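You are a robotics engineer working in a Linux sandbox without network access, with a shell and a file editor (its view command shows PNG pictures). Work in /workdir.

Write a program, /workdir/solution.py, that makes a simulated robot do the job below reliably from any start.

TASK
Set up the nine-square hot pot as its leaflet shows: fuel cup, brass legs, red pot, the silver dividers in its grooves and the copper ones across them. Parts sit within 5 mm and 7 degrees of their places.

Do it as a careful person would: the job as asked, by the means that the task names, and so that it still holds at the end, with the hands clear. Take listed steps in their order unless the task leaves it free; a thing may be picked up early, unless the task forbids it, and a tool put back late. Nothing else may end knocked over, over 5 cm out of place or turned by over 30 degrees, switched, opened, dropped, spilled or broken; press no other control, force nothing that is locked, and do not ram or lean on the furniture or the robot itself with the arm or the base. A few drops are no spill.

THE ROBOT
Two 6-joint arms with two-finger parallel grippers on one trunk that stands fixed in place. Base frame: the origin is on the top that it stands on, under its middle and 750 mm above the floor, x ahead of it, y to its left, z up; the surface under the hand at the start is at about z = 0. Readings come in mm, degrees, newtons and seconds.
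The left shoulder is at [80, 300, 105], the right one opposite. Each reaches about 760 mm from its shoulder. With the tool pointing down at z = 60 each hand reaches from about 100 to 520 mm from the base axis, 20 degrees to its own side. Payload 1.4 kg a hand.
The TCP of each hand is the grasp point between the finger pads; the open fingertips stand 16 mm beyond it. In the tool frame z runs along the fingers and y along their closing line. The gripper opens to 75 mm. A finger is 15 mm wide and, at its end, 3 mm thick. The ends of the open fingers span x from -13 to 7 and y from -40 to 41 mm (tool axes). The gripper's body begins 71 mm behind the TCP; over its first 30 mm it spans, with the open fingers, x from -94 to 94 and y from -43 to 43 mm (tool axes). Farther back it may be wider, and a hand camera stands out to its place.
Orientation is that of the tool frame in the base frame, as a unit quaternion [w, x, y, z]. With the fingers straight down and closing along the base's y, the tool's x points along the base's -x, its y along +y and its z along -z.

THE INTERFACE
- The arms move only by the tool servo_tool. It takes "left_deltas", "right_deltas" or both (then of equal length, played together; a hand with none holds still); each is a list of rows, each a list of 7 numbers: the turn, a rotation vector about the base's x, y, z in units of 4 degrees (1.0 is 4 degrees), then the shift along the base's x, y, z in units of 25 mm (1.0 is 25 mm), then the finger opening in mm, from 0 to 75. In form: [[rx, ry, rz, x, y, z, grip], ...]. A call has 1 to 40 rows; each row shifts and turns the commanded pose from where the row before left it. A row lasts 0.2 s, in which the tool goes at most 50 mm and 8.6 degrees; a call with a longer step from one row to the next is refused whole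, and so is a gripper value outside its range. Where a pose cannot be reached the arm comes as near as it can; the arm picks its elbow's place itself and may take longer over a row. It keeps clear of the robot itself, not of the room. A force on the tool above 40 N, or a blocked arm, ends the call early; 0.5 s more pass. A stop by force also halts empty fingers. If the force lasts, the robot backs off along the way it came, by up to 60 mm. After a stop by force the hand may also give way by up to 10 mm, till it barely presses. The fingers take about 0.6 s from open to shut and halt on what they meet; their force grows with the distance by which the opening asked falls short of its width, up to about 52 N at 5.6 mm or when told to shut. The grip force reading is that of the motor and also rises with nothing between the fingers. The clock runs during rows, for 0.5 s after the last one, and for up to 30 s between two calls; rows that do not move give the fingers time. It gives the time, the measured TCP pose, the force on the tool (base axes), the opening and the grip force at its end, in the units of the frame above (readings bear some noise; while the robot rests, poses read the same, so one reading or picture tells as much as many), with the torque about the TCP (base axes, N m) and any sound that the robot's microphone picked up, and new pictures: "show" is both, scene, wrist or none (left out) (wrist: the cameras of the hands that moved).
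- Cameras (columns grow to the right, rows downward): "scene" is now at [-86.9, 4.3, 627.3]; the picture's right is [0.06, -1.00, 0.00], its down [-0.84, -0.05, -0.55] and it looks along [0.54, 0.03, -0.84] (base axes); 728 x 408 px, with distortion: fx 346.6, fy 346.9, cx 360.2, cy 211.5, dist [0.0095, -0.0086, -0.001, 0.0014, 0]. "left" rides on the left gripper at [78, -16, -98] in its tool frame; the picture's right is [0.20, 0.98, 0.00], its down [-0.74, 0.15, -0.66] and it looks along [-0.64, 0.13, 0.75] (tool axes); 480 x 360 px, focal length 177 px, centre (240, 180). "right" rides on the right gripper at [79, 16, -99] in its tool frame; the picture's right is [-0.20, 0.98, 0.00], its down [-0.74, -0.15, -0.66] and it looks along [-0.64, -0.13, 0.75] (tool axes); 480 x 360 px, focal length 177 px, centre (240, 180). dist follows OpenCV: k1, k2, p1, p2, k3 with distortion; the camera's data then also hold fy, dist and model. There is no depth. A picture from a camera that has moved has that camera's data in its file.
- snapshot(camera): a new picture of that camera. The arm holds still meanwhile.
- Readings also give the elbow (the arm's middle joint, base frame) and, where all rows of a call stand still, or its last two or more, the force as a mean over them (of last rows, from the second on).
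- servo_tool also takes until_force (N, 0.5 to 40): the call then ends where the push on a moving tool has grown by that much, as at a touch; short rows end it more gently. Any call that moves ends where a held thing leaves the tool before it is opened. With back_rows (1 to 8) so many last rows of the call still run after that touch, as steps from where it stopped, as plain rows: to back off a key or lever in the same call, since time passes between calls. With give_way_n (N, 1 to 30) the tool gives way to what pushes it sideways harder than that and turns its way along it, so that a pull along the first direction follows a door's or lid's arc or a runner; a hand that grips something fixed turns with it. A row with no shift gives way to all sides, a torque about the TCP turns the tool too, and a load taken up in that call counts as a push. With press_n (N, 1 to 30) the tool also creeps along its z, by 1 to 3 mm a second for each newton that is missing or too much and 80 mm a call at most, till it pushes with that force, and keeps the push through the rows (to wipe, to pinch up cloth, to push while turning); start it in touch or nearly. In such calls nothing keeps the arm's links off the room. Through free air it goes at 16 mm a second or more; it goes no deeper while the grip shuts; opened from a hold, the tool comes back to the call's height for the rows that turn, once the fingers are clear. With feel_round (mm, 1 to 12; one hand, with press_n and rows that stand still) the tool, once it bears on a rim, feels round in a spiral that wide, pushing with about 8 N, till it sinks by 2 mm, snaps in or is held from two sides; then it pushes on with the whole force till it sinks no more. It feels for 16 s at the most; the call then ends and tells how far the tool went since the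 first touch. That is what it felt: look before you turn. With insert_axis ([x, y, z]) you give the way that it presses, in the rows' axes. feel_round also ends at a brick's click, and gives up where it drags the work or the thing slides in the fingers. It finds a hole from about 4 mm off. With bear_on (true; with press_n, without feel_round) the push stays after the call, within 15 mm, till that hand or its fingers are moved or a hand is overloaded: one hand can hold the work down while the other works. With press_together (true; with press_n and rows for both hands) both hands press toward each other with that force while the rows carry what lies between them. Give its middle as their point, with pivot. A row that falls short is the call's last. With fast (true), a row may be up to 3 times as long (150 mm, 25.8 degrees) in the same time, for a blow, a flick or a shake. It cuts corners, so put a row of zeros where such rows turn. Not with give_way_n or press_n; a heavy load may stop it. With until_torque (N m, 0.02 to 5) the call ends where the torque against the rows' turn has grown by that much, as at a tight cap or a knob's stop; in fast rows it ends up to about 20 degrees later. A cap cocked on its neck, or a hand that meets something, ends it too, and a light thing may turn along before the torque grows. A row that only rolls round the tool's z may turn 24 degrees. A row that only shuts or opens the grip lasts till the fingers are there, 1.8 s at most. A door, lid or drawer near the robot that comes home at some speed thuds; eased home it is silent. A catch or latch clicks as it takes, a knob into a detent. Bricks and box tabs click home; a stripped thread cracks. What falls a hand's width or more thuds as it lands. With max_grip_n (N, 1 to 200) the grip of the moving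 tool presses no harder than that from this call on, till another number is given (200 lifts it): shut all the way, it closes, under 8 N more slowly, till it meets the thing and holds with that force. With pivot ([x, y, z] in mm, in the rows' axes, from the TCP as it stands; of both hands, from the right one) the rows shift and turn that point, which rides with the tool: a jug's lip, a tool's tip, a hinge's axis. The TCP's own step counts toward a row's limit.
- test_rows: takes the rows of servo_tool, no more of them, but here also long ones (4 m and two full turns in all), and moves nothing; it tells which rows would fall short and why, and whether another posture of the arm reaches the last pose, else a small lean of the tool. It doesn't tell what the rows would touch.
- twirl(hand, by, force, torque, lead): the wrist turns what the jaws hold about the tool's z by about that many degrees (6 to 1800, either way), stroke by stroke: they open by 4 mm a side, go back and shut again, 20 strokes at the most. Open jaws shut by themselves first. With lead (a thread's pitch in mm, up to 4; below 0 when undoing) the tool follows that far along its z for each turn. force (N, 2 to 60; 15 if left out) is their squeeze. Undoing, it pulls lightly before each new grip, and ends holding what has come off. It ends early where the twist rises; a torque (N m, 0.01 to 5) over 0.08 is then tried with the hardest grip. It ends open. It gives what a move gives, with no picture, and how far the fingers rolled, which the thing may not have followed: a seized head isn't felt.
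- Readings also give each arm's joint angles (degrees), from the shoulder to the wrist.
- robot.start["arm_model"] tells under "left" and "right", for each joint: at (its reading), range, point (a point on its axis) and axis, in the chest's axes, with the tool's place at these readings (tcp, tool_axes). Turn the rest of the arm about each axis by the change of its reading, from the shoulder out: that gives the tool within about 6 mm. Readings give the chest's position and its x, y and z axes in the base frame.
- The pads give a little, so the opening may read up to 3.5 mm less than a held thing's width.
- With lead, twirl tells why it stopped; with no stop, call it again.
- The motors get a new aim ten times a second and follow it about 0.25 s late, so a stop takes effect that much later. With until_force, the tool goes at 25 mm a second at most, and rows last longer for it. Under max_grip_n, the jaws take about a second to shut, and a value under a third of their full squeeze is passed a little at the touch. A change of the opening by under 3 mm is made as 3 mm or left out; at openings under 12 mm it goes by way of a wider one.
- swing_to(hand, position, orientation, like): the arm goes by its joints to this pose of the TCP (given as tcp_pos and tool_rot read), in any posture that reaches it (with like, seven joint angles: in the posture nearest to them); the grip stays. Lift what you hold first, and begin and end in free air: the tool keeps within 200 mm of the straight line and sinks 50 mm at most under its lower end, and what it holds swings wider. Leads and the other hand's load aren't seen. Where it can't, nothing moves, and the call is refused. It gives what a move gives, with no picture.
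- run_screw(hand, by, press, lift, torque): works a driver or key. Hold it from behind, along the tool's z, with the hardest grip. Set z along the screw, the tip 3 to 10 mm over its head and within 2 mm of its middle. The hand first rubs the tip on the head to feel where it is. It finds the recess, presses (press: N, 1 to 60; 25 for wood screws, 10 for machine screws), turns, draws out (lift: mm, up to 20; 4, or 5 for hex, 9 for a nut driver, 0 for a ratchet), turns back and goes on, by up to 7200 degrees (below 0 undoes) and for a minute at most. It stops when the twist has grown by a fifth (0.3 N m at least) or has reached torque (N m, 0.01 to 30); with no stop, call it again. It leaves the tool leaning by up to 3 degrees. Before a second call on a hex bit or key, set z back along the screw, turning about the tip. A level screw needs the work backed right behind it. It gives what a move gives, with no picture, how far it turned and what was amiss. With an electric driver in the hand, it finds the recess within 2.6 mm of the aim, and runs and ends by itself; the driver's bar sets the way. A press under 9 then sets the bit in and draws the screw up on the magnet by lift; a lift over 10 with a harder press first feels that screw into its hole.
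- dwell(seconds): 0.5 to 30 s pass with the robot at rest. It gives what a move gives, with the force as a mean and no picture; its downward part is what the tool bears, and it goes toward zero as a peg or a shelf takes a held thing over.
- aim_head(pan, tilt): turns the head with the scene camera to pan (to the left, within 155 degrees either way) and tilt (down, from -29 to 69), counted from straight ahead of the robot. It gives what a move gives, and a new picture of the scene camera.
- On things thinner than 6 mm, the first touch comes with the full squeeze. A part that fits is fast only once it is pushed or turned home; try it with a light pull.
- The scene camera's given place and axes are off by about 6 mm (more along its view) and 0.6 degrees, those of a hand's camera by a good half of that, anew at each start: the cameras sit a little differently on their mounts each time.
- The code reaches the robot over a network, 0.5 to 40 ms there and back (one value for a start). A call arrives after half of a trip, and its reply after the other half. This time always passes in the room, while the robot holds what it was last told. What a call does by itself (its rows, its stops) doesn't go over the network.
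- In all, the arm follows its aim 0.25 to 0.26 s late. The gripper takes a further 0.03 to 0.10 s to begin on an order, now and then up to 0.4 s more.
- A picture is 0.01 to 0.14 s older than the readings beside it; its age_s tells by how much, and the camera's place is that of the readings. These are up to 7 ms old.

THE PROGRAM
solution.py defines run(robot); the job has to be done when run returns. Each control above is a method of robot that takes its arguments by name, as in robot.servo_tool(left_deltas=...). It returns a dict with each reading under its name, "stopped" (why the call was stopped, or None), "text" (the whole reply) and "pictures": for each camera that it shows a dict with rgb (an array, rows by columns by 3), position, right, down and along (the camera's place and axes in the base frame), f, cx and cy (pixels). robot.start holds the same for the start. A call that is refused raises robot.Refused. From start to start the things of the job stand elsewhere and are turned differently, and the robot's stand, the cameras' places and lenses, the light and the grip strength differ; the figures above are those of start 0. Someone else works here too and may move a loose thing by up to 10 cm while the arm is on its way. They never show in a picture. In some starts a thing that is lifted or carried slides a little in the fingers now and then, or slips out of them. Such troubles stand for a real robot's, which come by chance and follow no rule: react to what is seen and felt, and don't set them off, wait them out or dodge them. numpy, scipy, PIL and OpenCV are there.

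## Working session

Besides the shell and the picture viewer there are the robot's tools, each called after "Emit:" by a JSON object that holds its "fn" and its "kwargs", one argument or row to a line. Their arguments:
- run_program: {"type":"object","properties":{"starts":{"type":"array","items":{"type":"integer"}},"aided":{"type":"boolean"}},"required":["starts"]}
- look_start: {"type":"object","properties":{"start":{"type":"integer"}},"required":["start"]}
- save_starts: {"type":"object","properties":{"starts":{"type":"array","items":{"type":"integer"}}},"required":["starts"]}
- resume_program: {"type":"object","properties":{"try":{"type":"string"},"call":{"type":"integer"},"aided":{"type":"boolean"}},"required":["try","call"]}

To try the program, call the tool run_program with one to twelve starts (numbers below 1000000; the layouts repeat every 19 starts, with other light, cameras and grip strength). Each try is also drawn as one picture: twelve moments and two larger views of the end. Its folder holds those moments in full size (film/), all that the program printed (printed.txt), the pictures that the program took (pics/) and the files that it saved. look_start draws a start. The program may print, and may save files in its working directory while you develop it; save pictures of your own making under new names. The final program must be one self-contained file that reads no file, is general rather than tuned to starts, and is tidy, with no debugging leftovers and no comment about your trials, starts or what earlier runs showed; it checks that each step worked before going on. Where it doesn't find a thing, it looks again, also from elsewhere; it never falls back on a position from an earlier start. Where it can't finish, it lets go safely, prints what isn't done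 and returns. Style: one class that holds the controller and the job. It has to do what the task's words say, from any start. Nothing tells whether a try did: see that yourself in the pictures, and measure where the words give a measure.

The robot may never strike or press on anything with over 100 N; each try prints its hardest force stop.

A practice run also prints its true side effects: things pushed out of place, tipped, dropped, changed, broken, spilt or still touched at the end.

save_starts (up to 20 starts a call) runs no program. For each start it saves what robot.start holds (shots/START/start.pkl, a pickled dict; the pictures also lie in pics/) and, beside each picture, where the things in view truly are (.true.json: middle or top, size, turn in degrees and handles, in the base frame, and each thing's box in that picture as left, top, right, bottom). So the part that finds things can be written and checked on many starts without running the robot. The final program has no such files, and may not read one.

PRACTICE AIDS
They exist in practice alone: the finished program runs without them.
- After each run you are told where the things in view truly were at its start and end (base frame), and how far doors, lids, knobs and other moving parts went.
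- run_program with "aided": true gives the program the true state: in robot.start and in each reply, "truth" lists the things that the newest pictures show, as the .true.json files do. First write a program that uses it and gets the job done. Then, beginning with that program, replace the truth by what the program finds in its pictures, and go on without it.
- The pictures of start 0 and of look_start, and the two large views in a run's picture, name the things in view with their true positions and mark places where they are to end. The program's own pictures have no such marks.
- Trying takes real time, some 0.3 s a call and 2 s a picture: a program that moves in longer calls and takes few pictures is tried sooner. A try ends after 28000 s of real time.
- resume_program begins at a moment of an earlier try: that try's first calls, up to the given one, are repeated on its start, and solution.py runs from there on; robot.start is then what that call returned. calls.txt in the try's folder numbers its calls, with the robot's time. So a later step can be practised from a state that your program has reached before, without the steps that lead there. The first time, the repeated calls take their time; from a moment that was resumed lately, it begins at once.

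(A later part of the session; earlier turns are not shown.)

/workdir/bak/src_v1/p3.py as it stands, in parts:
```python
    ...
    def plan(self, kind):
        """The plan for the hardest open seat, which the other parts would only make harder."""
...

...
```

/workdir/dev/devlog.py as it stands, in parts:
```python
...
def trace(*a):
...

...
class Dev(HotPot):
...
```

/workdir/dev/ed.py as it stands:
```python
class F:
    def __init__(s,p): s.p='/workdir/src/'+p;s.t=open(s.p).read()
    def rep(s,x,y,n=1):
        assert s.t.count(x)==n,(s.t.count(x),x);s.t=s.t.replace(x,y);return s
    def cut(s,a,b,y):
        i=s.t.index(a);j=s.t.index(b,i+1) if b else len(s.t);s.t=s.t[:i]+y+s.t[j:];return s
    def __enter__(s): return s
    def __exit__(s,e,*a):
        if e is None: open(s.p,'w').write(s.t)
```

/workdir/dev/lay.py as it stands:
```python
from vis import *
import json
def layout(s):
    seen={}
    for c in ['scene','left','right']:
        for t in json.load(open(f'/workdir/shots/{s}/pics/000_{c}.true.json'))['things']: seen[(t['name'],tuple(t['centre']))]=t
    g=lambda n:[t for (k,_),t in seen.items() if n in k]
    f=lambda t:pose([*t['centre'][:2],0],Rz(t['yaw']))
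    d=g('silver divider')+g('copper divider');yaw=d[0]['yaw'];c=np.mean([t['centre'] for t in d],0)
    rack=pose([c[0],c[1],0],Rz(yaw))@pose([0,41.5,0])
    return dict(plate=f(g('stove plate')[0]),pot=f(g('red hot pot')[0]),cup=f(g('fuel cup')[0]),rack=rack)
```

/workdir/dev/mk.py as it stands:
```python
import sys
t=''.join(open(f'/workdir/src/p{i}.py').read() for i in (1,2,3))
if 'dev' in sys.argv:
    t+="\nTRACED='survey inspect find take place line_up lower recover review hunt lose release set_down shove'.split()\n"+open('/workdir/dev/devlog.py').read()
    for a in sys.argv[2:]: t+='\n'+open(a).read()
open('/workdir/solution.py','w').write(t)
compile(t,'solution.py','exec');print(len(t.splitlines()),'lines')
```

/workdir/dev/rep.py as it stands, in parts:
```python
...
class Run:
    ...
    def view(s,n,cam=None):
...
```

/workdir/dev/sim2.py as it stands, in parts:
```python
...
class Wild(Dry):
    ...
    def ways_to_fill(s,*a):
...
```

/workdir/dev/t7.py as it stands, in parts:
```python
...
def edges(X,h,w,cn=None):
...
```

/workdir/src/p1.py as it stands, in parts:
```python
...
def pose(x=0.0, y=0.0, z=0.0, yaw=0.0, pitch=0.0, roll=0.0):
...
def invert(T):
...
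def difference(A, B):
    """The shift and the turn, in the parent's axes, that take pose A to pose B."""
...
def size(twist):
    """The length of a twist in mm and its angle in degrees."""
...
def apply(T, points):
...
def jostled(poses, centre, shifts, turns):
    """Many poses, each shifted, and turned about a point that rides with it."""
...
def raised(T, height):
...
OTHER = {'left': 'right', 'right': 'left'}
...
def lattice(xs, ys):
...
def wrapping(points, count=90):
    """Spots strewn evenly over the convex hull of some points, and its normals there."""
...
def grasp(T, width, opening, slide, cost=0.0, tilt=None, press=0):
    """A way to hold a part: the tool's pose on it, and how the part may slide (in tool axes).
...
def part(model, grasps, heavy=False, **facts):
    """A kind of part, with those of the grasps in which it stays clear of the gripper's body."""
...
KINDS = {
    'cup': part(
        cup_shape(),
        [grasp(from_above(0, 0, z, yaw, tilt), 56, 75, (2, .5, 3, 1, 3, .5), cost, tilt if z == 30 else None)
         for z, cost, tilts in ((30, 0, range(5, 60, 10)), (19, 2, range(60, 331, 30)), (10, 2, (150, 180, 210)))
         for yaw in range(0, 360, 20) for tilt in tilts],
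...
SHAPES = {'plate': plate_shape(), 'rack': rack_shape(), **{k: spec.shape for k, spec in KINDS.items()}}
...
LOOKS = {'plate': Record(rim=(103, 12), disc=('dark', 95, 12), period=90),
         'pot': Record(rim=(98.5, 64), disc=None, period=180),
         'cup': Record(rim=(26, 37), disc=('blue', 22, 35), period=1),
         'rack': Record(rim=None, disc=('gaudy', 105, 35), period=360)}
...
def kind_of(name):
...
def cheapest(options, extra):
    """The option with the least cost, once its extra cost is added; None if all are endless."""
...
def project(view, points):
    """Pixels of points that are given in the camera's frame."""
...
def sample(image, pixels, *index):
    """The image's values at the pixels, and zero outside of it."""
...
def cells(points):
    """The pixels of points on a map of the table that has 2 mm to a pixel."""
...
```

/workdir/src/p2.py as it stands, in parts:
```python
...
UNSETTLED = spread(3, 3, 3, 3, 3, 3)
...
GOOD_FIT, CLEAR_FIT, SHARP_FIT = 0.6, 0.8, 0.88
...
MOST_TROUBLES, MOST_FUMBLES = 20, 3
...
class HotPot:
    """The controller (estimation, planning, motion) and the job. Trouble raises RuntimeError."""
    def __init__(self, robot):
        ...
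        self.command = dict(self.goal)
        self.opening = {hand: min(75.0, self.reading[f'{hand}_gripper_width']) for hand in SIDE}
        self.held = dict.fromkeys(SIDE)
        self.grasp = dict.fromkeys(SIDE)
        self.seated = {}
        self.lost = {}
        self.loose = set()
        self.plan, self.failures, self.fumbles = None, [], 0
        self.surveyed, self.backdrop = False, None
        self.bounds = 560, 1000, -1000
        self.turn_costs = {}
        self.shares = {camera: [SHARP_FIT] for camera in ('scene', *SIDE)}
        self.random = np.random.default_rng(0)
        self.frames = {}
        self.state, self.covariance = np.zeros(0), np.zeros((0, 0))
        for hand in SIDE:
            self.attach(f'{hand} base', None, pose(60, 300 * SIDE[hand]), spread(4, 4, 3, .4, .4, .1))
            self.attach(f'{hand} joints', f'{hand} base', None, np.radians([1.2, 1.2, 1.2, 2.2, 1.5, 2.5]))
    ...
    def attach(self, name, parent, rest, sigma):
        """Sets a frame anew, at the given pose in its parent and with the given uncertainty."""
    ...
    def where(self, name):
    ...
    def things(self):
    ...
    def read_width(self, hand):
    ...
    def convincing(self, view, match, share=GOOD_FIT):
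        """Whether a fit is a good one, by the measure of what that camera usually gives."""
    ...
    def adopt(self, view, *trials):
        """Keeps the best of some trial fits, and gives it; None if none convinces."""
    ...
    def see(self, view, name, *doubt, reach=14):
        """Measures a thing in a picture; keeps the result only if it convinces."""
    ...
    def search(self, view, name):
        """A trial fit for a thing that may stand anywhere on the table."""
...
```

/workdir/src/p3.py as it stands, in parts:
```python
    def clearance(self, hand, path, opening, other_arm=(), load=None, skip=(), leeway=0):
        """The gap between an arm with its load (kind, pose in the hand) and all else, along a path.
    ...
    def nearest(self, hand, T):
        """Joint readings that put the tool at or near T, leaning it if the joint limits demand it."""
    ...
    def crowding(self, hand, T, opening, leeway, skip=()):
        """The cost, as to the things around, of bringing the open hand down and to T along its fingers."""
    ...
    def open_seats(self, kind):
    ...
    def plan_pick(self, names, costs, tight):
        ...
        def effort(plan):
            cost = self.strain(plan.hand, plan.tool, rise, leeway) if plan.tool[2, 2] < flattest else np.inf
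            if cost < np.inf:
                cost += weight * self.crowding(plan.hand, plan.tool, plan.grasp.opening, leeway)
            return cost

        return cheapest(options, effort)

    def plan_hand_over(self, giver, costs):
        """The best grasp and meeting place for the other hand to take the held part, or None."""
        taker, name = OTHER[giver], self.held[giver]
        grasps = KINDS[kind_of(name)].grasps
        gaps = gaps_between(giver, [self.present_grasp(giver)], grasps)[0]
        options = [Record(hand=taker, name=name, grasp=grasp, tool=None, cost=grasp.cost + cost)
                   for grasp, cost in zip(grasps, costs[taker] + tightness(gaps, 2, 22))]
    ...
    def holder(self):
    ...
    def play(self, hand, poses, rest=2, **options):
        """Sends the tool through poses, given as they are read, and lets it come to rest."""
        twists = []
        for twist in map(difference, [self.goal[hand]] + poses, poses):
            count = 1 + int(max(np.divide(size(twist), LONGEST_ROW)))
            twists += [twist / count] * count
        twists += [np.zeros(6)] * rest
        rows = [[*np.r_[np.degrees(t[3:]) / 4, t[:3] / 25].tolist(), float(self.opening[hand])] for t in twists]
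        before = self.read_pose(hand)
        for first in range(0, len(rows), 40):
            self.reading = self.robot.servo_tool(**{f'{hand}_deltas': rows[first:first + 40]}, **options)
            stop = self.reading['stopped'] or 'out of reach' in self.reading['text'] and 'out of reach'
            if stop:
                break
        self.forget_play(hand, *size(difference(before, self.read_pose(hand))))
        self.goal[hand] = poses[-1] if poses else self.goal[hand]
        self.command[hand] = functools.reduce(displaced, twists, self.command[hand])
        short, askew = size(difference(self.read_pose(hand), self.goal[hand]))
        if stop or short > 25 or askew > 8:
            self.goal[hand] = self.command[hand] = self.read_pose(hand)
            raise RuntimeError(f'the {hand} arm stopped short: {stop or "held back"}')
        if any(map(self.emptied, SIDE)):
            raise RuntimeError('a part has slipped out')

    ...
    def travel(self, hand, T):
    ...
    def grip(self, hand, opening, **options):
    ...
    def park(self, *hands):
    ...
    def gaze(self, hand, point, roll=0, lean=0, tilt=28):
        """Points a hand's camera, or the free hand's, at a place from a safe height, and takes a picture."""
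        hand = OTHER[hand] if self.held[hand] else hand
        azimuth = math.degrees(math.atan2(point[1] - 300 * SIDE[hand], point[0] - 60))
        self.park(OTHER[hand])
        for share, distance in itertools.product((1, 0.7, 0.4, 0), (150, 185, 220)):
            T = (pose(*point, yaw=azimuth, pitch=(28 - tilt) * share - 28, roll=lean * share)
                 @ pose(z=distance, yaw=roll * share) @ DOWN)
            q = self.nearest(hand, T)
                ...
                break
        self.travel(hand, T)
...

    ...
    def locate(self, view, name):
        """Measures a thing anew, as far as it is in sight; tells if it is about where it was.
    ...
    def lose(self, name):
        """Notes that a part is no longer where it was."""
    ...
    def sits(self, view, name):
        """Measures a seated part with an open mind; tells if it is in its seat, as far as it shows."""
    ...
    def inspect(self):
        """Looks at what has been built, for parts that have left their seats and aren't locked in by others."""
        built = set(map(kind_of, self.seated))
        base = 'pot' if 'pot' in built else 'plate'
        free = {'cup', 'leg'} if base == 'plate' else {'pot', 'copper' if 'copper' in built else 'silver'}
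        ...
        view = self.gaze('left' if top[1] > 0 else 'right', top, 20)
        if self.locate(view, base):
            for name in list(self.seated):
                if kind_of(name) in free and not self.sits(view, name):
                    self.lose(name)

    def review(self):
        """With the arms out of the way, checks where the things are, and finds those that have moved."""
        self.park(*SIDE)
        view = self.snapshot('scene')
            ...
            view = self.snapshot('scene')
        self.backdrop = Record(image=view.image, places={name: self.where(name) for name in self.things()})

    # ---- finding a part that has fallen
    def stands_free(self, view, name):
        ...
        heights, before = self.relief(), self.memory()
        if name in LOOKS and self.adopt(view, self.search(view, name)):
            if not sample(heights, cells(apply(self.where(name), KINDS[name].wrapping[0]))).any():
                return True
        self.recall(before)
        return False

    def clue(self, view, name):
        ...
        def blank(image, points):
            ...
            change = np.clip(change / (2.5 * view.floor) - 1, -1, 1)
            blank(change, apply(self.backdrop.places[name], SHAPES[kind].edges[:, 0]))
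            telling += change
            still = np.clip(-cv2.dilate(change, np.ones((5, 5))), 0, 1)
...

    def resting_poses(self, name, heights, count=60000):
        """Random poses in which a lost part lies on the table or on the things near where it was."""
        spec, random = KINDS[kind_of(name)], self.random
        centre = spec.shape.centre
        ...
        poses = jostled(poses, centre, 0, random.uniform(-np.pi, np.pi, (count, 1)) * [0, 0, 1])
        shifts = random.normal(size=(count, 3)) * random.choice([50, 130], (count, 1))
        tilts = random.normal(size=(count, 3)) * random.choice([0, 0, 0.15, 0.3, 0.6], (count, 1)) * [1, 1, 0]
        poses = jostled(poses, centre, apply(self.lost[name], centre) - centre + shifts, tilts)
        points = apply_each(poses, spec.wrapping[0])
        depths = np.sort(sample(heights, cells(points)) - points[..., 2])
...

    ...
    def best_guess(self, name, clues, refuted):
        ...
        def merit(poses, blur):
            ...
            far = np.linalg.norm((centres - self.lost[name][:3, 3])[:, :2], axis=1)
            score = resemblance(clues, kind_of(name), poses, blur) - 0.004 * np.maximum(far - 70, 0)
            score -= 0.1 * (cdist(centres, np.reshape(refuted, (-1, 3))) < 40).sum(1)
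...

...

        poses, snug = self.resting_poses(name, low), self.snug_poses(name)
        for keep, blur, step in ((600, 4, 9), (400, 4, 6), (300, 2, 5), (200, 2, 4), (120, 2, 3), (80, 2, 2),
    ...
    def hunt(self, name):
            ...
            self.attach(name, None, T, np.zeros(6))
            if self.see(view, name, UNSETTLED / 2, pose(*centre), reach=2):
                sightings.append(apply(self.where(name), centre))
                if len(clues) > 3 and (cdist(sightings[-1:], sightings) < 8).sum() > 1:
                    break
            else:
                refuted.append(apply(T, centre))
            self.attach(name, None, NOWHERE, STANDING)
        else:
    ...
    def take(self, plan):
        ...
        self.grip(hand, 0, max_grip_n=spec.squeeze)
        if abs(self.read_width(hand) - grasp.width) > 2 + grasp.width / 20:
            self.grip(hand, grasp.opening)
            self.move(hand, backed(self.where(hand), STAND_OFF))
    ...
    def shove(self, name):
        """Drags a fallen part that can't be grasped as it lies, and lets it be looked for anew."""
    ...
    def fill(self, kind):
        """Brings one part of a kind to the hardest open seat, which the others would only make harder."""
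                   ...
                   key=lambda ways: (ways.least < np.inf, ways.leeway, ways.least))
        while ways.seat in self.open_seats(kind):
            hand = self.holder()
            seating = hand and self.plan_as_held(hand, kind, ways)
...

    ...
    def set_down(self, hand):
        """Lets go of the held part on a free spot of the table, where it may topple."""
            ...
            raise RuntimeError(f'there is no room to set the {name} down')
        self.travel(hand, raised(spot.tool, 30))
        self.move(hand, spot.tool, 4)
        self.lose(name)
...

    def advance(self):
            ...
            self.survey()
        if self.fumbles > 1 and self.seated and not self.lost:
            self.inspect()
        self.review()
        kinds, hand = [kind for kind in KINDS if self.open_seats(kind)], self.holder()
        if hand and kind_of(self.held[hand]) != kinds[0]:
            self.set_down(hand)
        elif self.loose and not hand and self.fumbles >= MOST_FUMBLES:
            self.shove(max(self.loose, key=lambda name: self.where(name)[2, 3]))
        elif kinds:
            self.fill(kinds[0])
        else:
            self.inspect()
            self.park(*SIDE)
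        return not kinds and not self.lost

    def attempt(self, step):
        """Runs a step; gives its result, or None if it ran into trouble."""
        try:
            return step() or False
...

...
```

```bash
cd /workdir/dev && cat > e_v8.py <<'EOF'
from ed import *
with F('p2.py') as f:
    f.rep("""        self.surveyed, self.backdrop = False, None
""","""        self.surveyed, self.inspected, self.backdrop = False, False, None
""")
with F('p3.py') as f:
    f.rep("""                cost += weight * self.crowding(plan.hand, plan.tool, plan.grasp.opening, leeway)
            return cost

        return cheapest(options, effort)
""","""                cost += weight * self.crowding(plan.hand, plan.tool, plan.grasp.opening, leeway)
            return cost if cost < np.inf and not self.snags(plan, leeway) else np.inf

        return cheapest(options, effort)

    def snags(self, plan, leeway):
        \"\"\"Whether the fingers would close on anything besides the part.\"\"\"
        path = [self.nearest(plan.hand, plan.tool)]
        return any(self.clearance(plan.hand, path, opening, skip=[plan.name], leeway=leeway)[0] < 1.5
                   for opening in np.arange(plan.grasp.width, plan.grasp.opening, 7))
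""")
    f.rep("""        if abs(self.read_width(hand) - grasp.width) > 2 + grasp.width / 20:
""","""        if not 0.95 * grasp.width - 2 < self.read_width(hand) < grasp.width + 1.2:
""")
    f.rep("""        if name in LOOKS and self.adopt(view, self.search(view, name)):
            if not sample(heights, cells(apply(self.where(name), KINDS[name].wrapping[0]))).any():
                return True
""","""        match = name in LOOKS and self.fumbles < 2 and self.adopt(view, self.search(view, name))
        if match and self.convincing(view, match, CLEAR_FIT):
            if not sample(heights, cells(apply(self.where(name), KINDS[name].wrapping[0]))).any():
                return True
""")
    f.rep("""            self.goal[hand] = self.command[hand]
        if self.plan and self.plan.tool is not None:
""","""            self.goal[hand] = self.command[hand]
            self.grip(hand, self.grasp[hand].opening)
        if self.plan and self.plan.tool is not None:
""")
    f.rep("""        self.travel(hand, raised(spot.tool, 30))
""","""        self.park(OTHER[hand])
        self.travel(hand, raised(spot.tool, 30))
""")
    f.rep("""        self.backdrop = Record(image=view.image, places={name: self.where(name) for name in self.things()})
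""","""        if not (self.loose and self.backdrop):
            self.backdrop = Record(image=view.image, places={name: self.where(name) for name in self.things()})
""")
    f.rep("""            blank(change, apply(self.backdrop.places[name], SHAPES[kind].edges[:, 0]))
""","""            for other, old in self.backdrop.places.items():
                if max(size(difference(old, self.where(other)))) > 8:
                    for T in (old, self.where(other)):
                        blank(change, apply(T, SHAPES[kind_of(other)].edges[:, 0]))
""")
    f.rep("""    def resting_poses(self, name, heights, count=60000):
        \"\"\"Random poses in which a lost part lies on the table or on the things near where it was.\"\"\"
""","""    def likely_places(self, name, heights, clues, count):
        \"\"\"Random places for a lost part: most near where it was, the others where the pictures point.\"\"\"
        places = lattice(range(60, 620, 6), range(-600, 601, 6))
        places[:, 2] = sample(heights, cells(places)) + 5
        pointing = sum(sample(cv2.blur(clue.telling, (9, 9)), project(clue.view, apply(invert(clue.camera), places)))
                       for clue in clues)
        chance = np.maximum(pointing, 0.01) ** 4
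        places = self.random.choice(places, count, p=chance / chance.sum(dtype=float))
        scatter = self.random.choice([15, 50, 130], count)
        places[scatter > 15] = apply(self.lost[name], SHAPES[kind_of(name)].centre)
        return places + self.random.normal(size=(count, 3)) * scatter[:, None]

    def resting_poses(self, name, heights, clues, count=75000):
        \"\"\"Random poses in which a lost part lies on the table or on other things.\"\"\"
""")
    f.rep("""        shifts = random.normal(size=(count, 3)) * random.choice([50, 130], (count, 1))
""","")
    f.rep("""        poses = jostled(poses, centre, apply(self.lost[name], centre) - centre + shifts, tilts)
""","""        poses = jostled(poses, centre, self.likely_places(name, heights, clues, count) - centre, tilts)
""")
    f.rep("0.004 * np.maximum(far - 70, 0)","0.004 * np.clip(far - 70, 0, 220)")
    f.rep("self.resting_poses(name, low), self","self.resting_poses(name, low, clues), self")
    f.rep("""            if self.see(view, name, UNSETTLED / 2, pose(*centre), reach=2):
                sightings.append(apply(self.where(name), centre))
                if len(clues) > 3 and (cdist(sightings[-1:], sightings) < 8).sum() > 1:
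                    break
            else:
                refuted.append(apply(T, centre))
""","""            match = self.see(view, name, UNSETTLED / 2, pose(*centre), reach=2)
            place, clear = apply(self.where(name), centre), match and self.convincing(view, match, CLEAR_FIT)
            if match:
                sightings.append((place, clear))
                agreeing = [clear for other, clear in sightings if np.linalg.norm(other - place) < 8]
                if len(agreeing) > 1 and len(clues) > (3 if any(agreeing) else 6):
                    break
            if not clear:
                refuted.append(place)
""")
    f.rep("""        if self.locate(view, base):
            for name in list(self.seated):
                if kind_of(name) in free and not self.sits(view, name):
                    self.lose(name)
""","""        if self.locate(view, base):
            for name in list(self.seated):
                if kind_of(name) in free and not self.sits(view, name):
                    self.lose(name)
        elif base == 'pot':
            self.lose(base)
        self.inspected = True
""")
    f.cut("""        if self.fumbles > 1 and self.seated and not self.lost:""","""    def attempt(""","""        self.review()
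        kinds, hand = [kind for kind in KINDS if self.open_seats(kind)], self.holder()
        if self.seated and not self.inspected and (self.fumbles or not kinds):
            self.inspect()
        elif kinds:
            self.inspected = False
            if hand and kind_of(self.held[hand]) != kinds[0]:
                self.set_down(hand)
            elif self.loose and not hand and self.fumbles >= MOST_FUMBLES:
                self.shove(max(self.loose, key=lambda name: self.where(name)[2, 3]))
            else:
                self.fill(kinds[0])
        else:
            return True

""")
EOF
python e_v8.py && cd .. && python dev/mk.py && cat dev/sim2.py && cat dev/t39.py && cat dev/hcase.py && cat dev/rep.py && ls runs 2>/dev/null | head; ls
```

```text
1988 lines
# dry run of the planner with random arm errors, shifted things and slides
from sim import *
import sim
class Wild(Dry):
    def see_held(s,v,hand):
        name,g=s.held[hand],s.grasp[hand]
        if not hasattr(g,'done') or s.rnd.random()<s.slippy:
            tw=s.rnd.normal(size=6)*g.slide*.6*(not hasattr(g,'done'));G=invert(s.local(name))@from_twist(tw)
            if hasattr(g,'done') and kind_of(name)!='pot':
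                d=s.rnd.uniform(2,7)
                if getattr(g,'slid',0)+d<12: G=G@pose(*d*s.where(hand)[2,:3]*[1,0,1]);g.slid=getattr(g,'slid',0)+d;s.out.append('~')
            g.done=1;s.attach(name,hand,invert(G),np.zeros(6))
    def take(s,p):
        s.robot.width[p.hand]=p.grasp.width;s.out.append(('>' if s.holder() else ' '+p.name[:3]+':')+p.hand[0]+(f'{p.cost:.0f}' if p.cost>15 else ''));HotPot.take(s,p)
    def ways_to_fill(s,*a):
        w=super().ways_to_fill(*a)
        if w.leeway: s.out.append(f' (L{w.leeway})')
        return w
    def route(s,h,T,o):
        p=HotPot.route(s,h,T,o);g=s.clearance(h,p,o,s.balls_now(OTHER[h]),s.load_of(h));s.gaps.append(g.min())
        if cramped(p): s.out.append('[cr]')
        return p
    def attempt(s,step):
        try: return step() or False
        except RuntimeError as e: s.out.append(f' [!{e}]');s.n+=1;assert s.n<5
def wild(seed):
    n=seed%19;R=Fake(n);J=Wild(R);R.T={h:J.read_pose(h) for h in SIDE};rnd=J.rnd=np.random.default_rng(seed);J.out=[];J.n=0;J.slippy=rnd.choice([0,0,.15])
    all_=pose(*rnd.normal(size=2)*5,0,rnd.normal()*1)
    J.Y={k:all_@T@pose(*rnd.normal(size=2)*3,0,rnd.normal()*2) for k,T in lay.layout(n).items()};J.pics=0;J.gaps=[];t=time.time()
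    for h in SIDE:
        for f in ('base','joints'):
            sl=J.frames[f'{h} {f}'].slot;J.state[sl]=rnd.normal(size=6)*np.sqrt(np.diag(J.covariance)[sl])
    import io,contextlib
    try:
        with contextlib.redirect_stdout(io.StringIO()): J.run()
    except AssertionError: J.out.append(' FAIL')
    print(f'{seed}/{n}'+''.join(J.out),f'| gap {min(J.gaps):.0f} {time.time()-t:.0f}s',flush=True);return J
if __name__=='__main__':
    for n in eval(sys.argv[1]): wild(n)
# blue penalty in the hunts' clues
exec(open('/workdir/dev/hcase.py').read())
seen=set()
for d in sys.argv[2:]:
  for c in cases(d):
    if kind_of(c.name) not in TINTS: continue
    p,t=truth(c)
    if p is None: continue
    key=(c.id.split('#')[0],c.name,tuple((p/6).round()),round(t['tilt']/8))
    if key in seen or (c.id.startswith('021_start1011') and int(c.id.split('#')[1])>470): continue
    seen.add(key)
    k=kind_of(c.name);J,C=clues(c,4);s=''
    base=[cl.telling.copy() for cl in C]
    for pen in eval(sys.argv[1]):
        for cl,b in zip(C,base): cl.telling=b-pen*cl.view.colours['blue']
        J.random=np.random.default_rng(1)
        T=J.best_guess(c.name,C,[])
        s+=f" {np.linalg.norm(apply(T,SHAPES[k].centre)-p):3.0f}/{np.degrees(np.arccos(np.clip(T[2,2],-1,1))):3.0f} ({resemblance(C,k,T[None],1)[0]:.2f})"
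    print(f"{c.id:18s} {c.name:9s} true tilt {t['tilt']:5.0f} |{s}",flush=True)
# offline replays of the hunts in logs
exec(open('/workdir/dev/rep.py').read().split("if __name__")[0])
import glob,time
KEY=dict(cup='fuel cup',leg='stove leg',pot='red hot pot',silver='silver',copper='copper',plate='stove plate',rack='blue drying')
def cases(pattern):
    out=[]
    for d in sorted(glob.glob('/workdir/runs/'+pattern)):
        R=Run(d);cur=None
        for e in R.log:
            if e['kind']=='hunt': cur=Record(R=R,name=e['a'][0],guesses=[],id=f"{d.split('/')[-1]}#{e['before']['n']}");out.append(cur)
            if e['kind']=='guess': cur.guesses.append(e)
    return [c for c in out if c.guesses]
def gauge(c):
    "my frame from the true one"
    R=c.R;e=[e for e in R.log if e['kind']=='take'][0];J=R.at(e['before']);tr=R.calls[[n for n in sorted(R.file) if 'scene' in R.calls[n][3]['pictures'] and n<=e['before']['n']][-1]][3]['truth']
    A=[];B=[]
    for name in J.things():
        k=kind_of(name);m=apply(J.where(name),SHAPES[k].centre);ts=[t['centre'] for t in tr if KEY[k] in t['name']]
        if ts and k!='rack':
            t=min(ts,key=lambda t:np.linalg.norm(t-m))
            if np.linalg.norm(t-m)<16: A.append(t);B.append(m)
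    A=np.array(A);B=np.array(B);a=A[:,:2]-A[:,:2].mean(0);b=B[:,:2]-B[:,:2].mean(0)
    yaw=np.degrees(np.arctan2((a[:,0]*b[:,1]-a[:,1]*b[:,0]).sum(),(a*b).sum()))
    return pose(*B[:,:2].mean(0))@pose(yaw=yaw)@pose(*-A[:,:2].mean(0))
def truth(c):
    G=gauge(c);R=c.R;g=c.guesses[-1];J=R.at(g['before']);k=kind_of(c.name)
    ts={tuple(t['centre']):t for n,_ in g['clues'] for t in R.calls[n][3]['truth'] if KEY[k] in t['name']}
    twins=[apply(J.where(o),SHAPES[k].centre) for o in J.things() if kind_of(o)==k]
    ts=sorted(ts.values(),key=lambda t:-cdist([apply(G,np.array(t['centre']))],twins).min())
    if not ts: return None,None
    return apply(G,np.array(ts[0]['centre'])),ts[0]
def clues(c,k=None):
    R=c.R;out=[]
    for g in c.guesses[:k]:
        J=R.at(g['before']);J.backdrop=g['backdrop'] and Record(image=R.view(g['backdrop'][0]).image,places=g['backdrop'][1])
        out.append(J.clue(R.view(g['clues'][-1][0]),c.name))
    return J,out
def draw(c,C,poses,point,sc=2,w=90,h=70,maps=True):
    ims=[];spec=KINDS[kind_of(c.name)]
    for cl in C:
        m=project(cl.view,apply(invert(cl.camera),point));z=sc*(1.6 if cl.view.camera=='scene' else 1)
        M=np.array([[z,0,w*sc-z*m[0]],[0,z,h*sc-z*m[1]]]);S=(2*w*sc,2*h*sc)
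        im=cv2.warpAffine((255*(cl.view.rgb/255.)**.7).astype('uint8'),M,S,flags=cv2.INTER_CUBIC)
        for P,col in zip(poses,((0,255,0),(255,0,255))):
            for a,b in project(cl.view,apply(invert(cl.camera)@P,spec.shape.edges))@M[:,:2].T+M[:,2]: cv2.line(im,tuple(int(x) for x in a*.8+b*.2),tuple(int(x) for x in b*.8+a*.2),col,1)
        ims.append(im)
        if maps:
            t=np.clip(128+120*cl.telling,0,255);e=np.clip(300*cl.edges[1].max(0),0,255)
            ims.append(cv2.warpAffine(np.dstack([t,np.maximum(t*.8,e),t]).astype('uint8'),M,S))
    return ims
# offline access to a run's log
import sys,pickle,os,json
os.environ['OMP_NUM_THREADS']='1';os.environ['OPENBLAS_NUM_THREADS']='1'
exec(compile(''.join(open(f'/workdir/src/p{i}.py').read() for i in (1,2,3)),'sol','exec'))
exec(open('/workdir/dev/show.py').read())
np.set_printoptions(precision=1,suppress=True,linewidth=170)
class Run:
    def __init__(s,d):
        s.d=d if '/' in d else '/workdir/runs/'+d;L=pickle.load(open(s.d+'/log.pkl','rb'));s.log,s.end=L['log'],L['end'];s.calls={c[0]:c for c in L['calls']}
        import glob;F=sorted(glob.glob(s.d+'/pics/*.png'),key=lambda f:int(f.split('/')[-1].split('_')[0]));N=[n for n,c in s.calls.items() if c[3]['pictures']];s.file=dict(zip(N[::-1],F[::-1]))
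        s.J=HotPot(Record(start=s.log[0]['before']['reading'],Refused=KeyError));s.fits=[e for e in s.log if e['kind']=='fit']
    def at(s,D):
        J=s.J;J.recall(D['memory']);J.reading=D['reading']
        for k in D:
            if k not in('memory','reading','n'): setattr(J,k,dict(D[k]) if isinstance(D[k],dict) else D[k])
        return J
    def view(s,n,cam=None):
        P=s.calls[n][3]['pictures'];cam=cam or list(P)[0]
        return s.J.make_view(cam,dict(P[cam],rgb=cv2.imread(s.file[n])[...,::-1].copy()))
    def last(s,n): return [e for e in s.fits if e['pic']==n]
    def show(s,ns,out='/workdir/dev/a.png',scale=2,cols=2,crop=None,names=None):
        ims=[]
        for n in ns:
            E=s.last(n);J=s.at(E[-1]['after']);v=s.view(n)
            ims.append(overlay(J,v,names or list({e['name'] for e in E}),scale,crop))
        tile(ims,out,cols)
if __name__=='__main__':
    Run(sys.argv[1]).show([int(a) for a in sys.argv[2:]])
002_start1
003_start0
004_start17
005_start17
006_start2
007_start13
007_start14
007_start15
007_start7
007_start9
bak
dev
pics
runs
shots
solution.py
src
start0
```

```bash
cd /workdir/dev && cat > e_v8b.py <<'EOF'
from ed import *
with F('p3.py') as f:
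    f.rep("""        while ways.seat in self.open_seats(kind):
""","""        while ways.seat in self.open_seats(kind) and not self.lost:
""")
    f.rep("""            self.lose(base)
        self.inspected = True
""","""            self.lose(base)
""")
    f.rep("""        built = set(map(kind_of, self.seated))
""","""        built, self.inspected = set(map(kind_of, self.seated)), True
""")
EOF
python e_v8b.py && cd .. && python dev/mk.py && cat dev/sim.py && ls runs | wc -l && ls runs | tr '\n' ' '
```

```text
1987 lines
# kinematic dry run of the planner with perfect vision
import sys,pickle,time,os
os.environ['OMP_NUM_THREADS']='1';os.environ['OPENBLAS_NUM_THREADS']='1'
exec(compile(''.join(open(f'/workdir/src/p{i}.py').read() for i in (1,2,3)),'sol','exec'))
sys.path.insert(0,'/workdir/dev')
import lay
from scipy.spatial.transform import Rotation as Rot
np.set_printoptions(precision=1,suppress=True,linewidth=170)
class Fake:
    Refused=KeyError
    def __init__(s,n):
        s.start=pickle.load(open(f'/workdir/shots/{n}/start.pkl','rb'));s.calls=0;s.rows=0;s.J=None;s.w={h:75 for h in SIDE};s.minroom=99;s.width={}
    def servo_tool(s,left_deltas=None,right_deltas=None,**k):
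        d=dict(s.start,text='',stopped=None);s.calls+=1
        for h,rows in(('left',left_deltas),('right',right_deltas)):
            for r in rows or []:
                assert np.linalg.norm(r[:3])*4<8.6 and np.linalg.norm(r[3:6])<2,r
                s.T[h]=displaced(s.T[h],np.r_[25*np.array(r[3:6]),np.radians(4*np.array(r[:3]))]);s.rows+=1;s.w[h]=r[6];s.minroom=min(s.minroom,room(joints(h,s.T[h])))
            d[h+'_tcp_pos']=s.T[h][:3,3];q=Rot.from_matrix(s.T[h][:3,:3]).as_quat();d[h+'_tool_rot']=q[[3,0,1,2]];d[h+'_gripper_width']=s.w[h] or s.width[h]
        return d
    def dwell(s,**k): return s.servo_tool()
def desc(G):
    p=G@pose(-4);return f'({p[0,3]:.0f},{p[2,3]:.0f},t{-np.degrees(np.arctan2(G[2,0],-G[2,2])):.0f})'
class Dry(HotPot):
    def snapshot(s,c): s.pics+=1;return 1
    def aim_head(s,*a): pass
    def see(s,*a,**k): return True
    def in_sight(s,*a): return True
    def locate(s,*a,**k): return True
    def review(s,*a,**k):
        for h in SIDE: s.park(h)
    def check_mount(s,h): pass
    def sits(s,*a): return True
    def inspect(s,*a): pass
    def search(s,v,name): s.attach(name,None,s.Y[name],STANDING);return True
    def route(s,h,T,o):
        try: p=super().route(h,T,o)
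        except RuntimeError:
            print(' [NOWAY',h,s.held,s.where(h)[:3,3],s.read_joints(h),T[:3,3],s.motors(h,T),']',end='');s.fail=(h,T,o);raise
        B=s.balls_now(OTHER[h]);g=s.clearance(h,p,o,B,s.load_of(h));s.gaps.append(g.min())
        if g.min()<4:
            i=g.argmin();why=[n for n in s.things() if s.clearance(h,p[i:i+1],o,B,s.load_of(h),skip=n)[0]>g[i]+.01]
            print(f' [gap {g.min():.0f} at {i}/{len(g)} {h} {s.held[h]} {why} {forward(h,p[i])[:3,3]} {p[i]}]',end='')
        return p
    def take(s,p):
        s.robot.width[p.hand]=p.grasp.width
        print(f' {">" if s.holder() else p.name[:3]+":"}{p.hand[0]}{p.cost:.0f}{desc(p.grasp.pose) if VERB or p.name[:3] in ("sil","cop") else ""}',end='',flush=True);super().take(p)
VERB=0
def go(n,Y=None):
    R=Fake(n);J=Dry(R);R.T={h:J.read_pose(h) for h in SIDE};J.Y=Y or lay.layout(n);J.pics=0;J.gaps=[];t=time.time();print(n,end='')
    try: J.run()
    except RuntimeError as e: print(' FAIL',e,end='')
    print(f' | calls {R.calls} rows {R.rows} pics {J.pics} gap {min(J.gaps):.1f} room {R.minroom:.1f} {time.time()-t:.0f}s');return J
if __name__=='__main__':
    for n in map(int,sys.argv[1:]): go(n)
104
002_start1 003_start0 004_start17 005_start17 006_start2 007_start13 007_start14 007_start15 007_start7 007_start9 008_start0 008_start1 009_start1 010_start10 010_start11 010_start12 010_start15 010_start16 010_start17 010_start18 010_start3 010_start4 010_start5 010_start6 010_start8 011_start0 011_start3 011_start5 011_start8 012_start19 012_start20 012_start21 012_start22 012_start23 012_start24 012_start25 012_start26 012_start27 012_start28 013_start21 013_start23 013_start29 013_start30 013_start31 013_start32 013_start33 013_start34 013_start35 013_start36 013_start37 014_start21 014_start24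 014_start38 014_start39 014_start40 014_start41 014_start42 014_start43 015_start1001 015_start1002 015_start1003 015_start1004 015_start1005 015_start1006 017_start1002 018_start1003 019_start1006 020_start1005 021_start1007 021_start1008 021_start1009 021_start1010 021_start1011 021_start1012 022_start44 022_start45 022_start46 022_start47 022_start57 022_start58 022_start59 022_start60 022_start61 022_start62 023_start48 023_start49 023_start50 023_start51 023_start52 023_start53 023_start54 023_start55 023_start56 023_start63 023_start64 023_start65 024_start50 024_start66 024_start67 024_start68 024_start69 024_start70 024_start71 024_start72 
```

```bash
cd /workdir/dev && python - <<'EOF'
t=open('sim.py').read()
t=t.replace("    def inspect(s,*a): pass\n","    def inspect(s,*a): s.inspected=True\n    def adopt(s,*a): return True\n")
open('sim.py','w').write(t)
t=open('sim2.py').read()
t=t.replace("    def ways_to_fill(s,*a):","    def snags(s,p,l):\n        r=HotPot.snags(s,p,l)\n        if r: s.out.append('*')\n        return r\n    def ways_to_fill(s,*a):")
t=t.replace("s.attach(name,hand,invert(G),np.zeros(6))\n","s.attach(name,hand,invert(G),np.zeros(6))\n        return True\n")
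open('sim2.py','w').write(t)
EOF
(python sim2.py "range(0,10)" > s1.txt 2>&1 &) ; python sim2.py "range(10,19)" > s2.txt 2>&1; sleep 25; cat s1.txt s2.txt
```

```text
0/0 cup:l leg:r leg:r~ leg:r leg:r~ pot:l sil:r22>l sil:r22>l cop:r cop:r | gap 9 36s
1/1 cup:l leg:r leg:l leg:r30>l36>r21>l36>r21 leg:r pot:l sil:l sil:l cop:r36>l23>r cop:r | gap 6 33s
2/2 cup:l leg:r leg:r~ leg:r leg:r~ pot:r sil:r~ sil:r cop:r cop:r | gap 14 37s
3/3 cup:l~ leg:r leg:r leg:r~ leg:r pot:l sil:r sil:r25>l~ cop:r cop:r~ | gap 11 34s
4/4 cup:l leg:r leg:r~ leg:r leg:r~ pot:l sil:r22>l sil:r22>l~ cop:r cop:r | gap 11 34s
5/5 cup:l leg:l leg:r leg:r leg:r pot:l sil:l sil:l~ cop:r34>l22>r~ cop:r | gap 9 42s
6/6 cup:l leg:r leg:r leg:r leg:r pot:l sil:l sil:l cop:l cop:r | gap 11 37s
7/7 cup:r leg:r leg:r leg:r leg:r~ pot:r sil:r sil:r cop:r20 cop:r25 | gap 5 32s
8/8 cup:r leg:r leg:r leg:r leg:r pot:l sil:l sil:r27>l~ cop:r~ cop:r | gap 10 35s
10/10 cup:l~ leg:r leg:l leg:r leg:r~ pot:l sil:r sil:l cop:r cop:r | gap 8 37s
11/11 cup:l leg:r leg:r leg:r leg:r pot:l sil:r22>l sil:r22>l cop:r cop:r | gap 11 35s
12/12 cup:l leg:r leg:r leg:r leg:r pot:l sil:l sil:r27>l cop:r cop:r | gap 7 33s
13/13 cup:l leg:r~ leg:r~ leg:r leg:r pot:l sil:r sil:r cop:r cop:r~ | gap 11 35s
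14/14 cup:l leg:r leg:r leg:r leg:r pot:l sil:r sil:r cop:r cop:r | gap 14 33s
15/15 cup:r leg:r leg:r leg:r leg:r pot:l sil:r sil:r34>l cop:r cop:r | gap 7 36s
16/16 cup:l leg:r leg:r leg:r leg:r pot:l sil:r sil:r22>l cop:r cop:r | gap 11 36s
17/17 cup:l leg:r~ leg:r leg:r~ leg:r pot:l sil:r22>l sil:r23>l~ cop:r cop:r~ | gap 10 35s
18/18 cup:l leg:r leg:r leg:r leg:r~ pot:l sil:r22>l sil:r24>l~ cop:r cop:r~ | gap 11 35s
```

```bash
cd /workdir/dev && tail -1 s1.txt; (timeout 560 python t39.py "(0,)" 015_start1001 015_start1002 015_start1003 015_start1004 015_start1005 015_start1006 017_start1002 018_start1003 > h1.txt 2>&1 &) ; timeout 560 python t39.py "(0,)" 019_start1006 020_start1005 021_start1007 021_start1008 021_start1009 021_start1010 021_start1011 021_start1012 > h2.txt 2>&1; cat h1.txt h2.txt
```

```text
8/8 cup:r leg:r leg:r leg:r leg:r pot:l sil:l sil:r27>l~ cop:r~ cop:r | gap 10 35s
015_start1001#92   leg 2     true tilt     0 |  27/ 36 (0.13)
015_start1001#176  leg 1     true tilt     0 |   5/  1 (0.85)
015_start1001#203  leg 1     true tilt     0 |   7/  3 (0.65)
015_start1002#102  leg 4     true tilt     0 |   1/  1 (1.29)
015_start1002#241  silver 2  true tilt    90 |   2/ 91 (1.62)
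015_start1003#113  leg 1     true tilt    68 |   1/ 67 (2.30)
015_start1003#137  leg 4     true tilt    78 |   2/ 78 (1.31)
015_start1003#159  leg 4     true tilt    78 |   2/ 78 (1.18)
015_start1004#107  leg 4     true tilt    88 |   1/ 89 (1.70)
015_start1004#179  leg 1     true tilt    98 |   1/ 98 (2.89)
015_start1004#247  leg 3     true tilt   106 |   2/106 (1.89)
015_start1004#447  copper 2  true tilt     6 |   2/  5 (0.92)
015_start1004#506  copper 1  true tilt    90 |   2/ 91 (1.97)
015_start1005#100  leg 2     true tilt    39 |   2/ 39 (1.18)
015_start1005#126  leg 2     true tilt    31 |   3/ 31 (0.52)
015_start1005#188  leg 1     true tilt    31 |   5/ 28 (0.45)
019_start1006#12   silver 2  true tilt    90 |   1/ 93 (1.83)
020_start1005#3    leg 2     true tilt    31 |   2/ 31 (0.68)
020_start1005#10   leg 1     true tilt    31 |  28/ 17 (0.22)
020_start1005#185  leg 2     true tilt    31 |   1/ 31 (0.67)
020_start1005#375  leg 1     true tilt   107 |   3/102 (1.99)
020_start1005#396  leg 1     true tilt   111 |   2/109 (1.77)
020_start1005#415  leg 1     true tilt   109 |   2/108 (2.09)
020_start1005#475  leg 3     true tilt    13 |   2/ 13 (0.99)
021_start1007#197  leg 3     true tilt    70 |   1/ 69 (1.08)
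021_start1007#415  copper 1  true tilt     6 |   1/  5 (0.98)
021_start1008#354  silver 2  true tilt     0 |   2/  0 (1.10)
021_start1009#241  silver 1  true tilt     0 |   2/  2 (0.25)
021_start1009#265  silver 1  true tilt     6 |   4/ 13 (0.44)
021_start1009#328  silver 2  true tilt     0 |   4/  2 (0.51)
021_start1009#423  copper 1  true tilt    90 |   4/ 90 (1.93)
```

```bash
cd /workdir/dev && sleep 120; tail -n +17 h1.txt; echo; tail -n +16 h2.txt; cat s1.txt | tail -2; ps aux | grep -c "python t39"; ps aux | grep sim2 | head -3; free -m
```

```text
8/8 cup:r leg:r leg:r leg:r leg:r pot:l sil:l sil:r27>l~ cop:r~ cop:r | gap 10 35s
9/9 cup:r leg:r leg:r leg:r leg:r pot:l sil:r sil:r cop:r cop:r | gap 15 40s
1
agent    10359  0.0  0.0   4320  2672 ?        S    04:00   0:00 grep sim2
               total        used        free      shared  buff/cache   available
Mem:            3984         340        3482          13         404        3643
Swap:              0           0           0
```

```bash
cd /workdir && cp -r src bak/src_v8 && python dev/mk.py dev
```

```text
2125 lines
```

Emit:
{"fn": "run_program", "kwargs": {
  "starts": [68,70,73,74]
}}

```text
start 68: the program ran to its end; ended at 732 s after 382 calls; force stops 0; side effects: none; picture: runs/025_start68/film.png
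truly, at the start (base frame, mm): cast iron stove plate middle [262.0, 53.0, 14.0], turned 167.0 degrees; fuel cup middle [449.0, 152.0, 19.0], turned -104.0 degrees; brass stove leg middle [433.0, -260.0, 54.0], turned -93.0 degrees; brass stove leg middle [437.0, -169.0, 54.0], turned -93.0 degrees; brass stove leg middle [476.0, -263.0, 54.0], turned -93.0 degrees; brass stove leg middle [480.0, -171.0, 54.0], turned -93.0 degrees; red hot pot middle [327.0, 309.0, 32.0], turned -3.0 degrees; silver divider middle [290.0, -207.0, 34.0], turned -93.0 degrees; silver divider middle [325.0, -209.0, 34.0], turned -93.0 degrees; copper divider middle [360.0, -210.0, 34.0], turned -93.0 degrees; copper divider middle [395.0, -212.0, 34.0], turned -93.0 degrees; blue drying rack middle [384.0, -212.0, 11.0], turned -93.0 degrees; end board middle [294.0, -445.0, 24.0], turned -90.0 degrees; square dish middle [387.0, 478.0, 14.0], turned -84.0 degrees; grooved side board middle [390.0, -495.0, 29.0], turned -90.0 degrees; grooved side board middle [342.0, -495.0, 29.0], turned -90.0 degrees
truly, at the end (base frame, mm): cast iron stove plate middle [262.0, 53.0, 14.0], turned 167.0 degrees; brass stove leg middle [197.0, 11.0, 58.0], turned -148.0 degrees; brass stove leg middle [221.0, 118.0, 58.0], turned 122.0 degrees; red hot pot middle [261.0, 52.0, 120.0], turned -13.0 degrees; silver divider middle [268.0, 85.0, 118.0], turned -13.0 degrees; silver divider middle [253.0, 20.0, 118.0], turned -13.0 degrees; copper divider middle [293.0, 45.0, 118.0], turned -103.0 degrees; copper divider middle [228.0, 60.0, 118.0], turned -103.0 degrees; end board middle [294.0, -445.0, 24.0], turned -90.0 degrees; small triangular dish middle [257.0, 492.0, 14.0], turned -170.0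 degrees; grooved side board middle [342.0, -495.0, 29.0], turned -90.0 degrees; end board middle [294.0, -545.0, 24.0], turned -90.0 degrees; green drying rack middle [342.0, -495.0, 1.0], turned -90.0 degrees; grooved side board middle [390.0, -495.0, 29.0], turned -90.0 degrees; ribbed drain board middle [177.0, -500.0, -1.0], turned -86.0 degrees; square dish middle [387.0, 478.0, 14.0], turned -84.0 degrees
The hot pot is set up.
cpu 110.678539657 calls 382 t 732.3

start 70: the program ran to its end; ended at 662 s after 351 calls; force stops 0; side effects: none; picture: runs/025_start70/film.png
truly, at the start (base frame, mm): cast iron stove plate middle [339.0, -68.0, 14.0], turned -89.0 degrees; fuel cup middle [497.0, 65.0, 19.0], turned 90.0 degrees; brass stove leg middle [366.0, -367.0, 54.0], turned -99.0 degrees; brass stove leg middle [381.0, -276.0, 54.0], turned -99.0 degrees; brass stove leg middle [408.0, -374.0, 54.0], turned -99.0 degrees; brass stove leg middle [423.0, -283.0, 54.0], turned -99.0 degrees; red hot pot middle [373.0, 208.0, 32.0], turned -5.0 degrees; silver divider middle [230.0, -297.0, 34.0], turned -99.0 degrees; silver divider middle [265.0, -303.0, 34.0], turned -99.0 degrees; copper divider middle [299.0, -309.0, 34.0], turned -99.0 degrees; copper divider middle [334.0, -315.0, 34.0], turned -99.0 degrees; square dish middle [387.0, 378.0, 14.0], turned -84.0 degrees; blue drying rack middle [323.0, -313.0, 11.0], turned -99.0 degrees; small triangular dish middle [497.0, 430.0, 14.0], turned -82.0 degrees; small triangular dish middle [257.0, 392.0, 14.0], turned -170.0 degrees; end board middle [294.0, -545.0, 24.0], turned -90.0 degrees
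truly, at the end (base frame, mm): cast iron stove plate middle [339.0, -68.0, 14.0], turned -89.0 degrees; brass stove leg middle [283.0, -14.0, 58.0], turned 136.0 degrees; brass stove leg middle [285.0, -124.0, 58.0], turned -134.0 degrees; red hot pot middle [339.0, -67.0, 120.0], turned -88.0 degrees; silver divider middle [306.0, -68.0, 118.0], turned -88.0 degrees; silver divider middle [372.0, -66.0, 118.0], turned -88.0 degrees; copper divider middle [337.0, -34.0, 118.0], turned -178.0 degrees; copper divider middle [340.0, -99.0, 118.0], turned -178.0 degrees; end board middle [294.0, -545.0, 24.0], turned -90.0 degrees; small triangular dish middle [257.0, 392.0, 14.0], turned -170.0 degrees; lacquer tray middle [317.0, 565.0, 9.0], turned -90.0 degrees; grooved side board middle [342.0, -595.0, 29.0], turned -90.0 degrees; square dish middle [387.0, 378.0, 14.0], turned -84.0 degrees; green drying rack middle [342.0, -595.0, 1.0], turned -90.0 degrees; end board middle [294.0, -645.0, 24.0], turned -90.0 degrees; grooved side board middle [390.0, -595.0, 29.0], turned -90.0 degrees
The hot pot is set up.
cpu 101.94410416 calls 351 t 661.8

start 73: the program ran to its end; ended at 754 s after 380 calls; force stops 0; side effects: none; picture: runs/025_start73/film.png
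truly, at the start (base frame, mm): cast iron stove plate middle [256.0, 40.0, 14.0], turned 173.0 degrees; fuel cup middle [495.0, 188.0, 19.0], turned 92.0 degrees; brass stove leg middle [363.0, -288.0, 54.0], turned -93.0 degrees; brass stove leg middle [367.0, -196.0, 54.0], turned -93.0 degrees; brass stove leg middle [406.0, -290.0, 54.0], turned -93.0 degrees; brass stove leg middle [410.0, -198.0, 54.0], turned -93.0 degrees; red hot pot middle [307.0, 310.0, 32.0], turned -5.0 degrees; silver divider middle [220.0, -234.0, 34.0], turned -93.0 degrees; silver divider middle [255.0, -236.0, 34.0], turned -93.0 degrees; copper divider middle [290.0, -237.0, 34.0], turned -93.0 degrees; copper divider middle [325.0, -239.0, 34.0], turned -93.0 degrees; blue drying rack middle [314.0, -239.0, 11.0], turned -93.0 degrees; end board middle [294.0, -445.0, 24.0], turned -90.0 degrees; square dish middle [387.0, 478.0, 14.0], turned -84.0 degrees; grooved side board middle [390.0, -495.0, 29.0], turned -90.0 degrees; grooved side board middle [342.0, -495.0, 29.0], turned -90.0 degrees
truly, at the end (base frame, mm): cast iron stove plate middle [256.0, 40.0, 14.0], turned 173.0 degrees; brass stove leg middle [208.0, 102.0, 58.0], turned 128.0 degrees; brass stove leg middle [195.0, -7.0, 58.0], turned -142.0 degrees; red hot pot middle [256.0, 41.0, 120.0], turned -7.0 degrees; silver divider middle [261.0, 74.0, 118.0], turned -7.0 degrees; silver divider middle [252.0, 8.0, 118.0], turned -7.0 degrees; copper divider middle [289.0, 37.0, 118.0], turned -98.0 degrees; copper divider middle [224.0, 46.0, 118.0], turned -97.0 degrees; end board middle [294.0, -445.0, 24.0], turned -90.0 degrees; small triangular dish middle [257.0, 492.0, 14.0], turned -170.0 degrees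; grooved side board middle [342.0, -495.0, 29.0], turned -90.0 degrees; end board middle [294.0, -545.0, 24.0], turned -90.0 degrees; green drying rack middle [342.0, -495.0, 1.0], turned -90.0 degrees; grooved side board middle [390.0, -495.0, 29.0], turned -90.0 degrees; ribbed drain board middle [177.0, -500.0, -1.0], turned -86.0 degrees; square dish middle [387.0, 478.0, 14.0], turned -84.0 degrees
Trouble: the silver 1 is not where it was.
The hot pot is set up.
cpu 108.201680114 calls 380 t 754.4

start 74: the program ran to its end; ended at 776 s after 415 calls; force stops 0; side effects: none; picture: runs/025_start74/film.png
truly, at the start (base frame, mm): cast iron stove plate middle [239.0, 41.0, 14.0], turned 73.0 degrees; fuel cup middle [439.0, 116.0, 19.0], turned -77.0 degrees; brass stove leg middle [346.0, -284.0, 54.0], turned -91.0 degrees; brass stove leg middle [349.0, -192.0, 54.0], turned -91.0 degrees; brass stove leg middle [389.0, -285.0, 54.0], turned -91.0 degrees; brass stove leg middle [392.0, -193.0, 54.0], turned -91.0 degrees; red hot pot middle [320.0, 291.0, 32.0], turned -2.0 degrees; silver divider middle [203.0, -234.0, 34.0], turned -91.0 degrees; silver divider middle [238.0, -235.0, 34.0], turned -91.0 degrees; copper divider middle [273.0, -236.0, 34.0], turned -91.0 degrees; copper divider middle [308.0, -236.0, 34.0], turned -91.0 degrees; blue drying rack middle [297.0, -236.0, 11.0], turned -91.0 degrees; end board middle [294.0, -445.0, 24.0], turned -90.0 degrees; square dish middle [387.0, 478.0, 14.0], turned -84.0 degrees; grooved side board middle [390.0, -495.0, 29.0], turned -90.0 degrees; grooved side board middle [342.0, -495.0, 29.0], turned -90.0 degrees
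truly, at the end (base frame, mm): cast iron stove plate middle [239.0, 41.0, 14.0], turned 73.0 degrees; brass stove leg middle [202.0, 110.0, 58.0], turned 118.0 degrees; brass stove leg middle [171.0, 4.0, 58.0], turned -152.0 degrees; red hot pot middle [237.0, 42.0, 120.0], turned -17.0 degrees; silver divider middle [246.0, 74.0, 118.0], turned -17.0 degrees; silver divider middle [227.0, 11.0, 118.0], turned -17.0 degrees; copper divider middle [268.0, 33.0, 118.0], turned -107.0 degrees; copper divider middle [205.0, 52.0, 118.0], turned -107.0 degrees; end board middle [294.0, -445.0, 24.0], turned -90.0 degrees; small triangular dish middle [257.0, 492.0, 14.0], turned -170.0 degrees; grooved side board middle [342.0, -495.0, 29.0], turned -90.0 degrees; end board middle [294.0, -545.0, 24.0], turned -90.0 degrees; green drying rack middle [342.0, -495.0, 1.0], turned -90.0 degrees; grooved side board middle [390.0, -495.0, 29.0], turned -90.0 degrees; ribbed drain board middle [177.0, -500.0, -1.0], turned -86.0 degrees; square dish middle [387.0, 478.0, 14.0], turned -84.0 degrees
The hot pot is set up.
cpu 124.776723053 calls 415 t 775.6
```

```bash
cd /workdir && cat > dev/x_turn.py <<'EOF'
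_fill = Dev.fill
def fill(s, kind):
    if kind == 'copper' and len(s.open_seats('copper')) == 1 and not hasattr(s, 'turned'):
        s.turned = True
        T = s.where('pot'); s.seated.pop('pot'); s.attach('pot', None, T, UNSETTLED / 4); s.loose.add('pot')
        spec = KINDS['pot']; turns = spec.turns; spec.turns = [t + 17 for t in turns]
        try:
            _fill(s, 'pot')
        finally:
            spec.turns = turns
        s.attach('pot', 'plate', s.frames['pot'].rest @ pose(yaw=-17), spec.play)
        trace('!! TURNED')
        s.inspected = False
        raise RuntimeError('hack')
    _fill(s, kind)
Dev.fill = fill
EOF
python dev/mk.py dev dev/x_turn.py
```

```text
2142 lines
```

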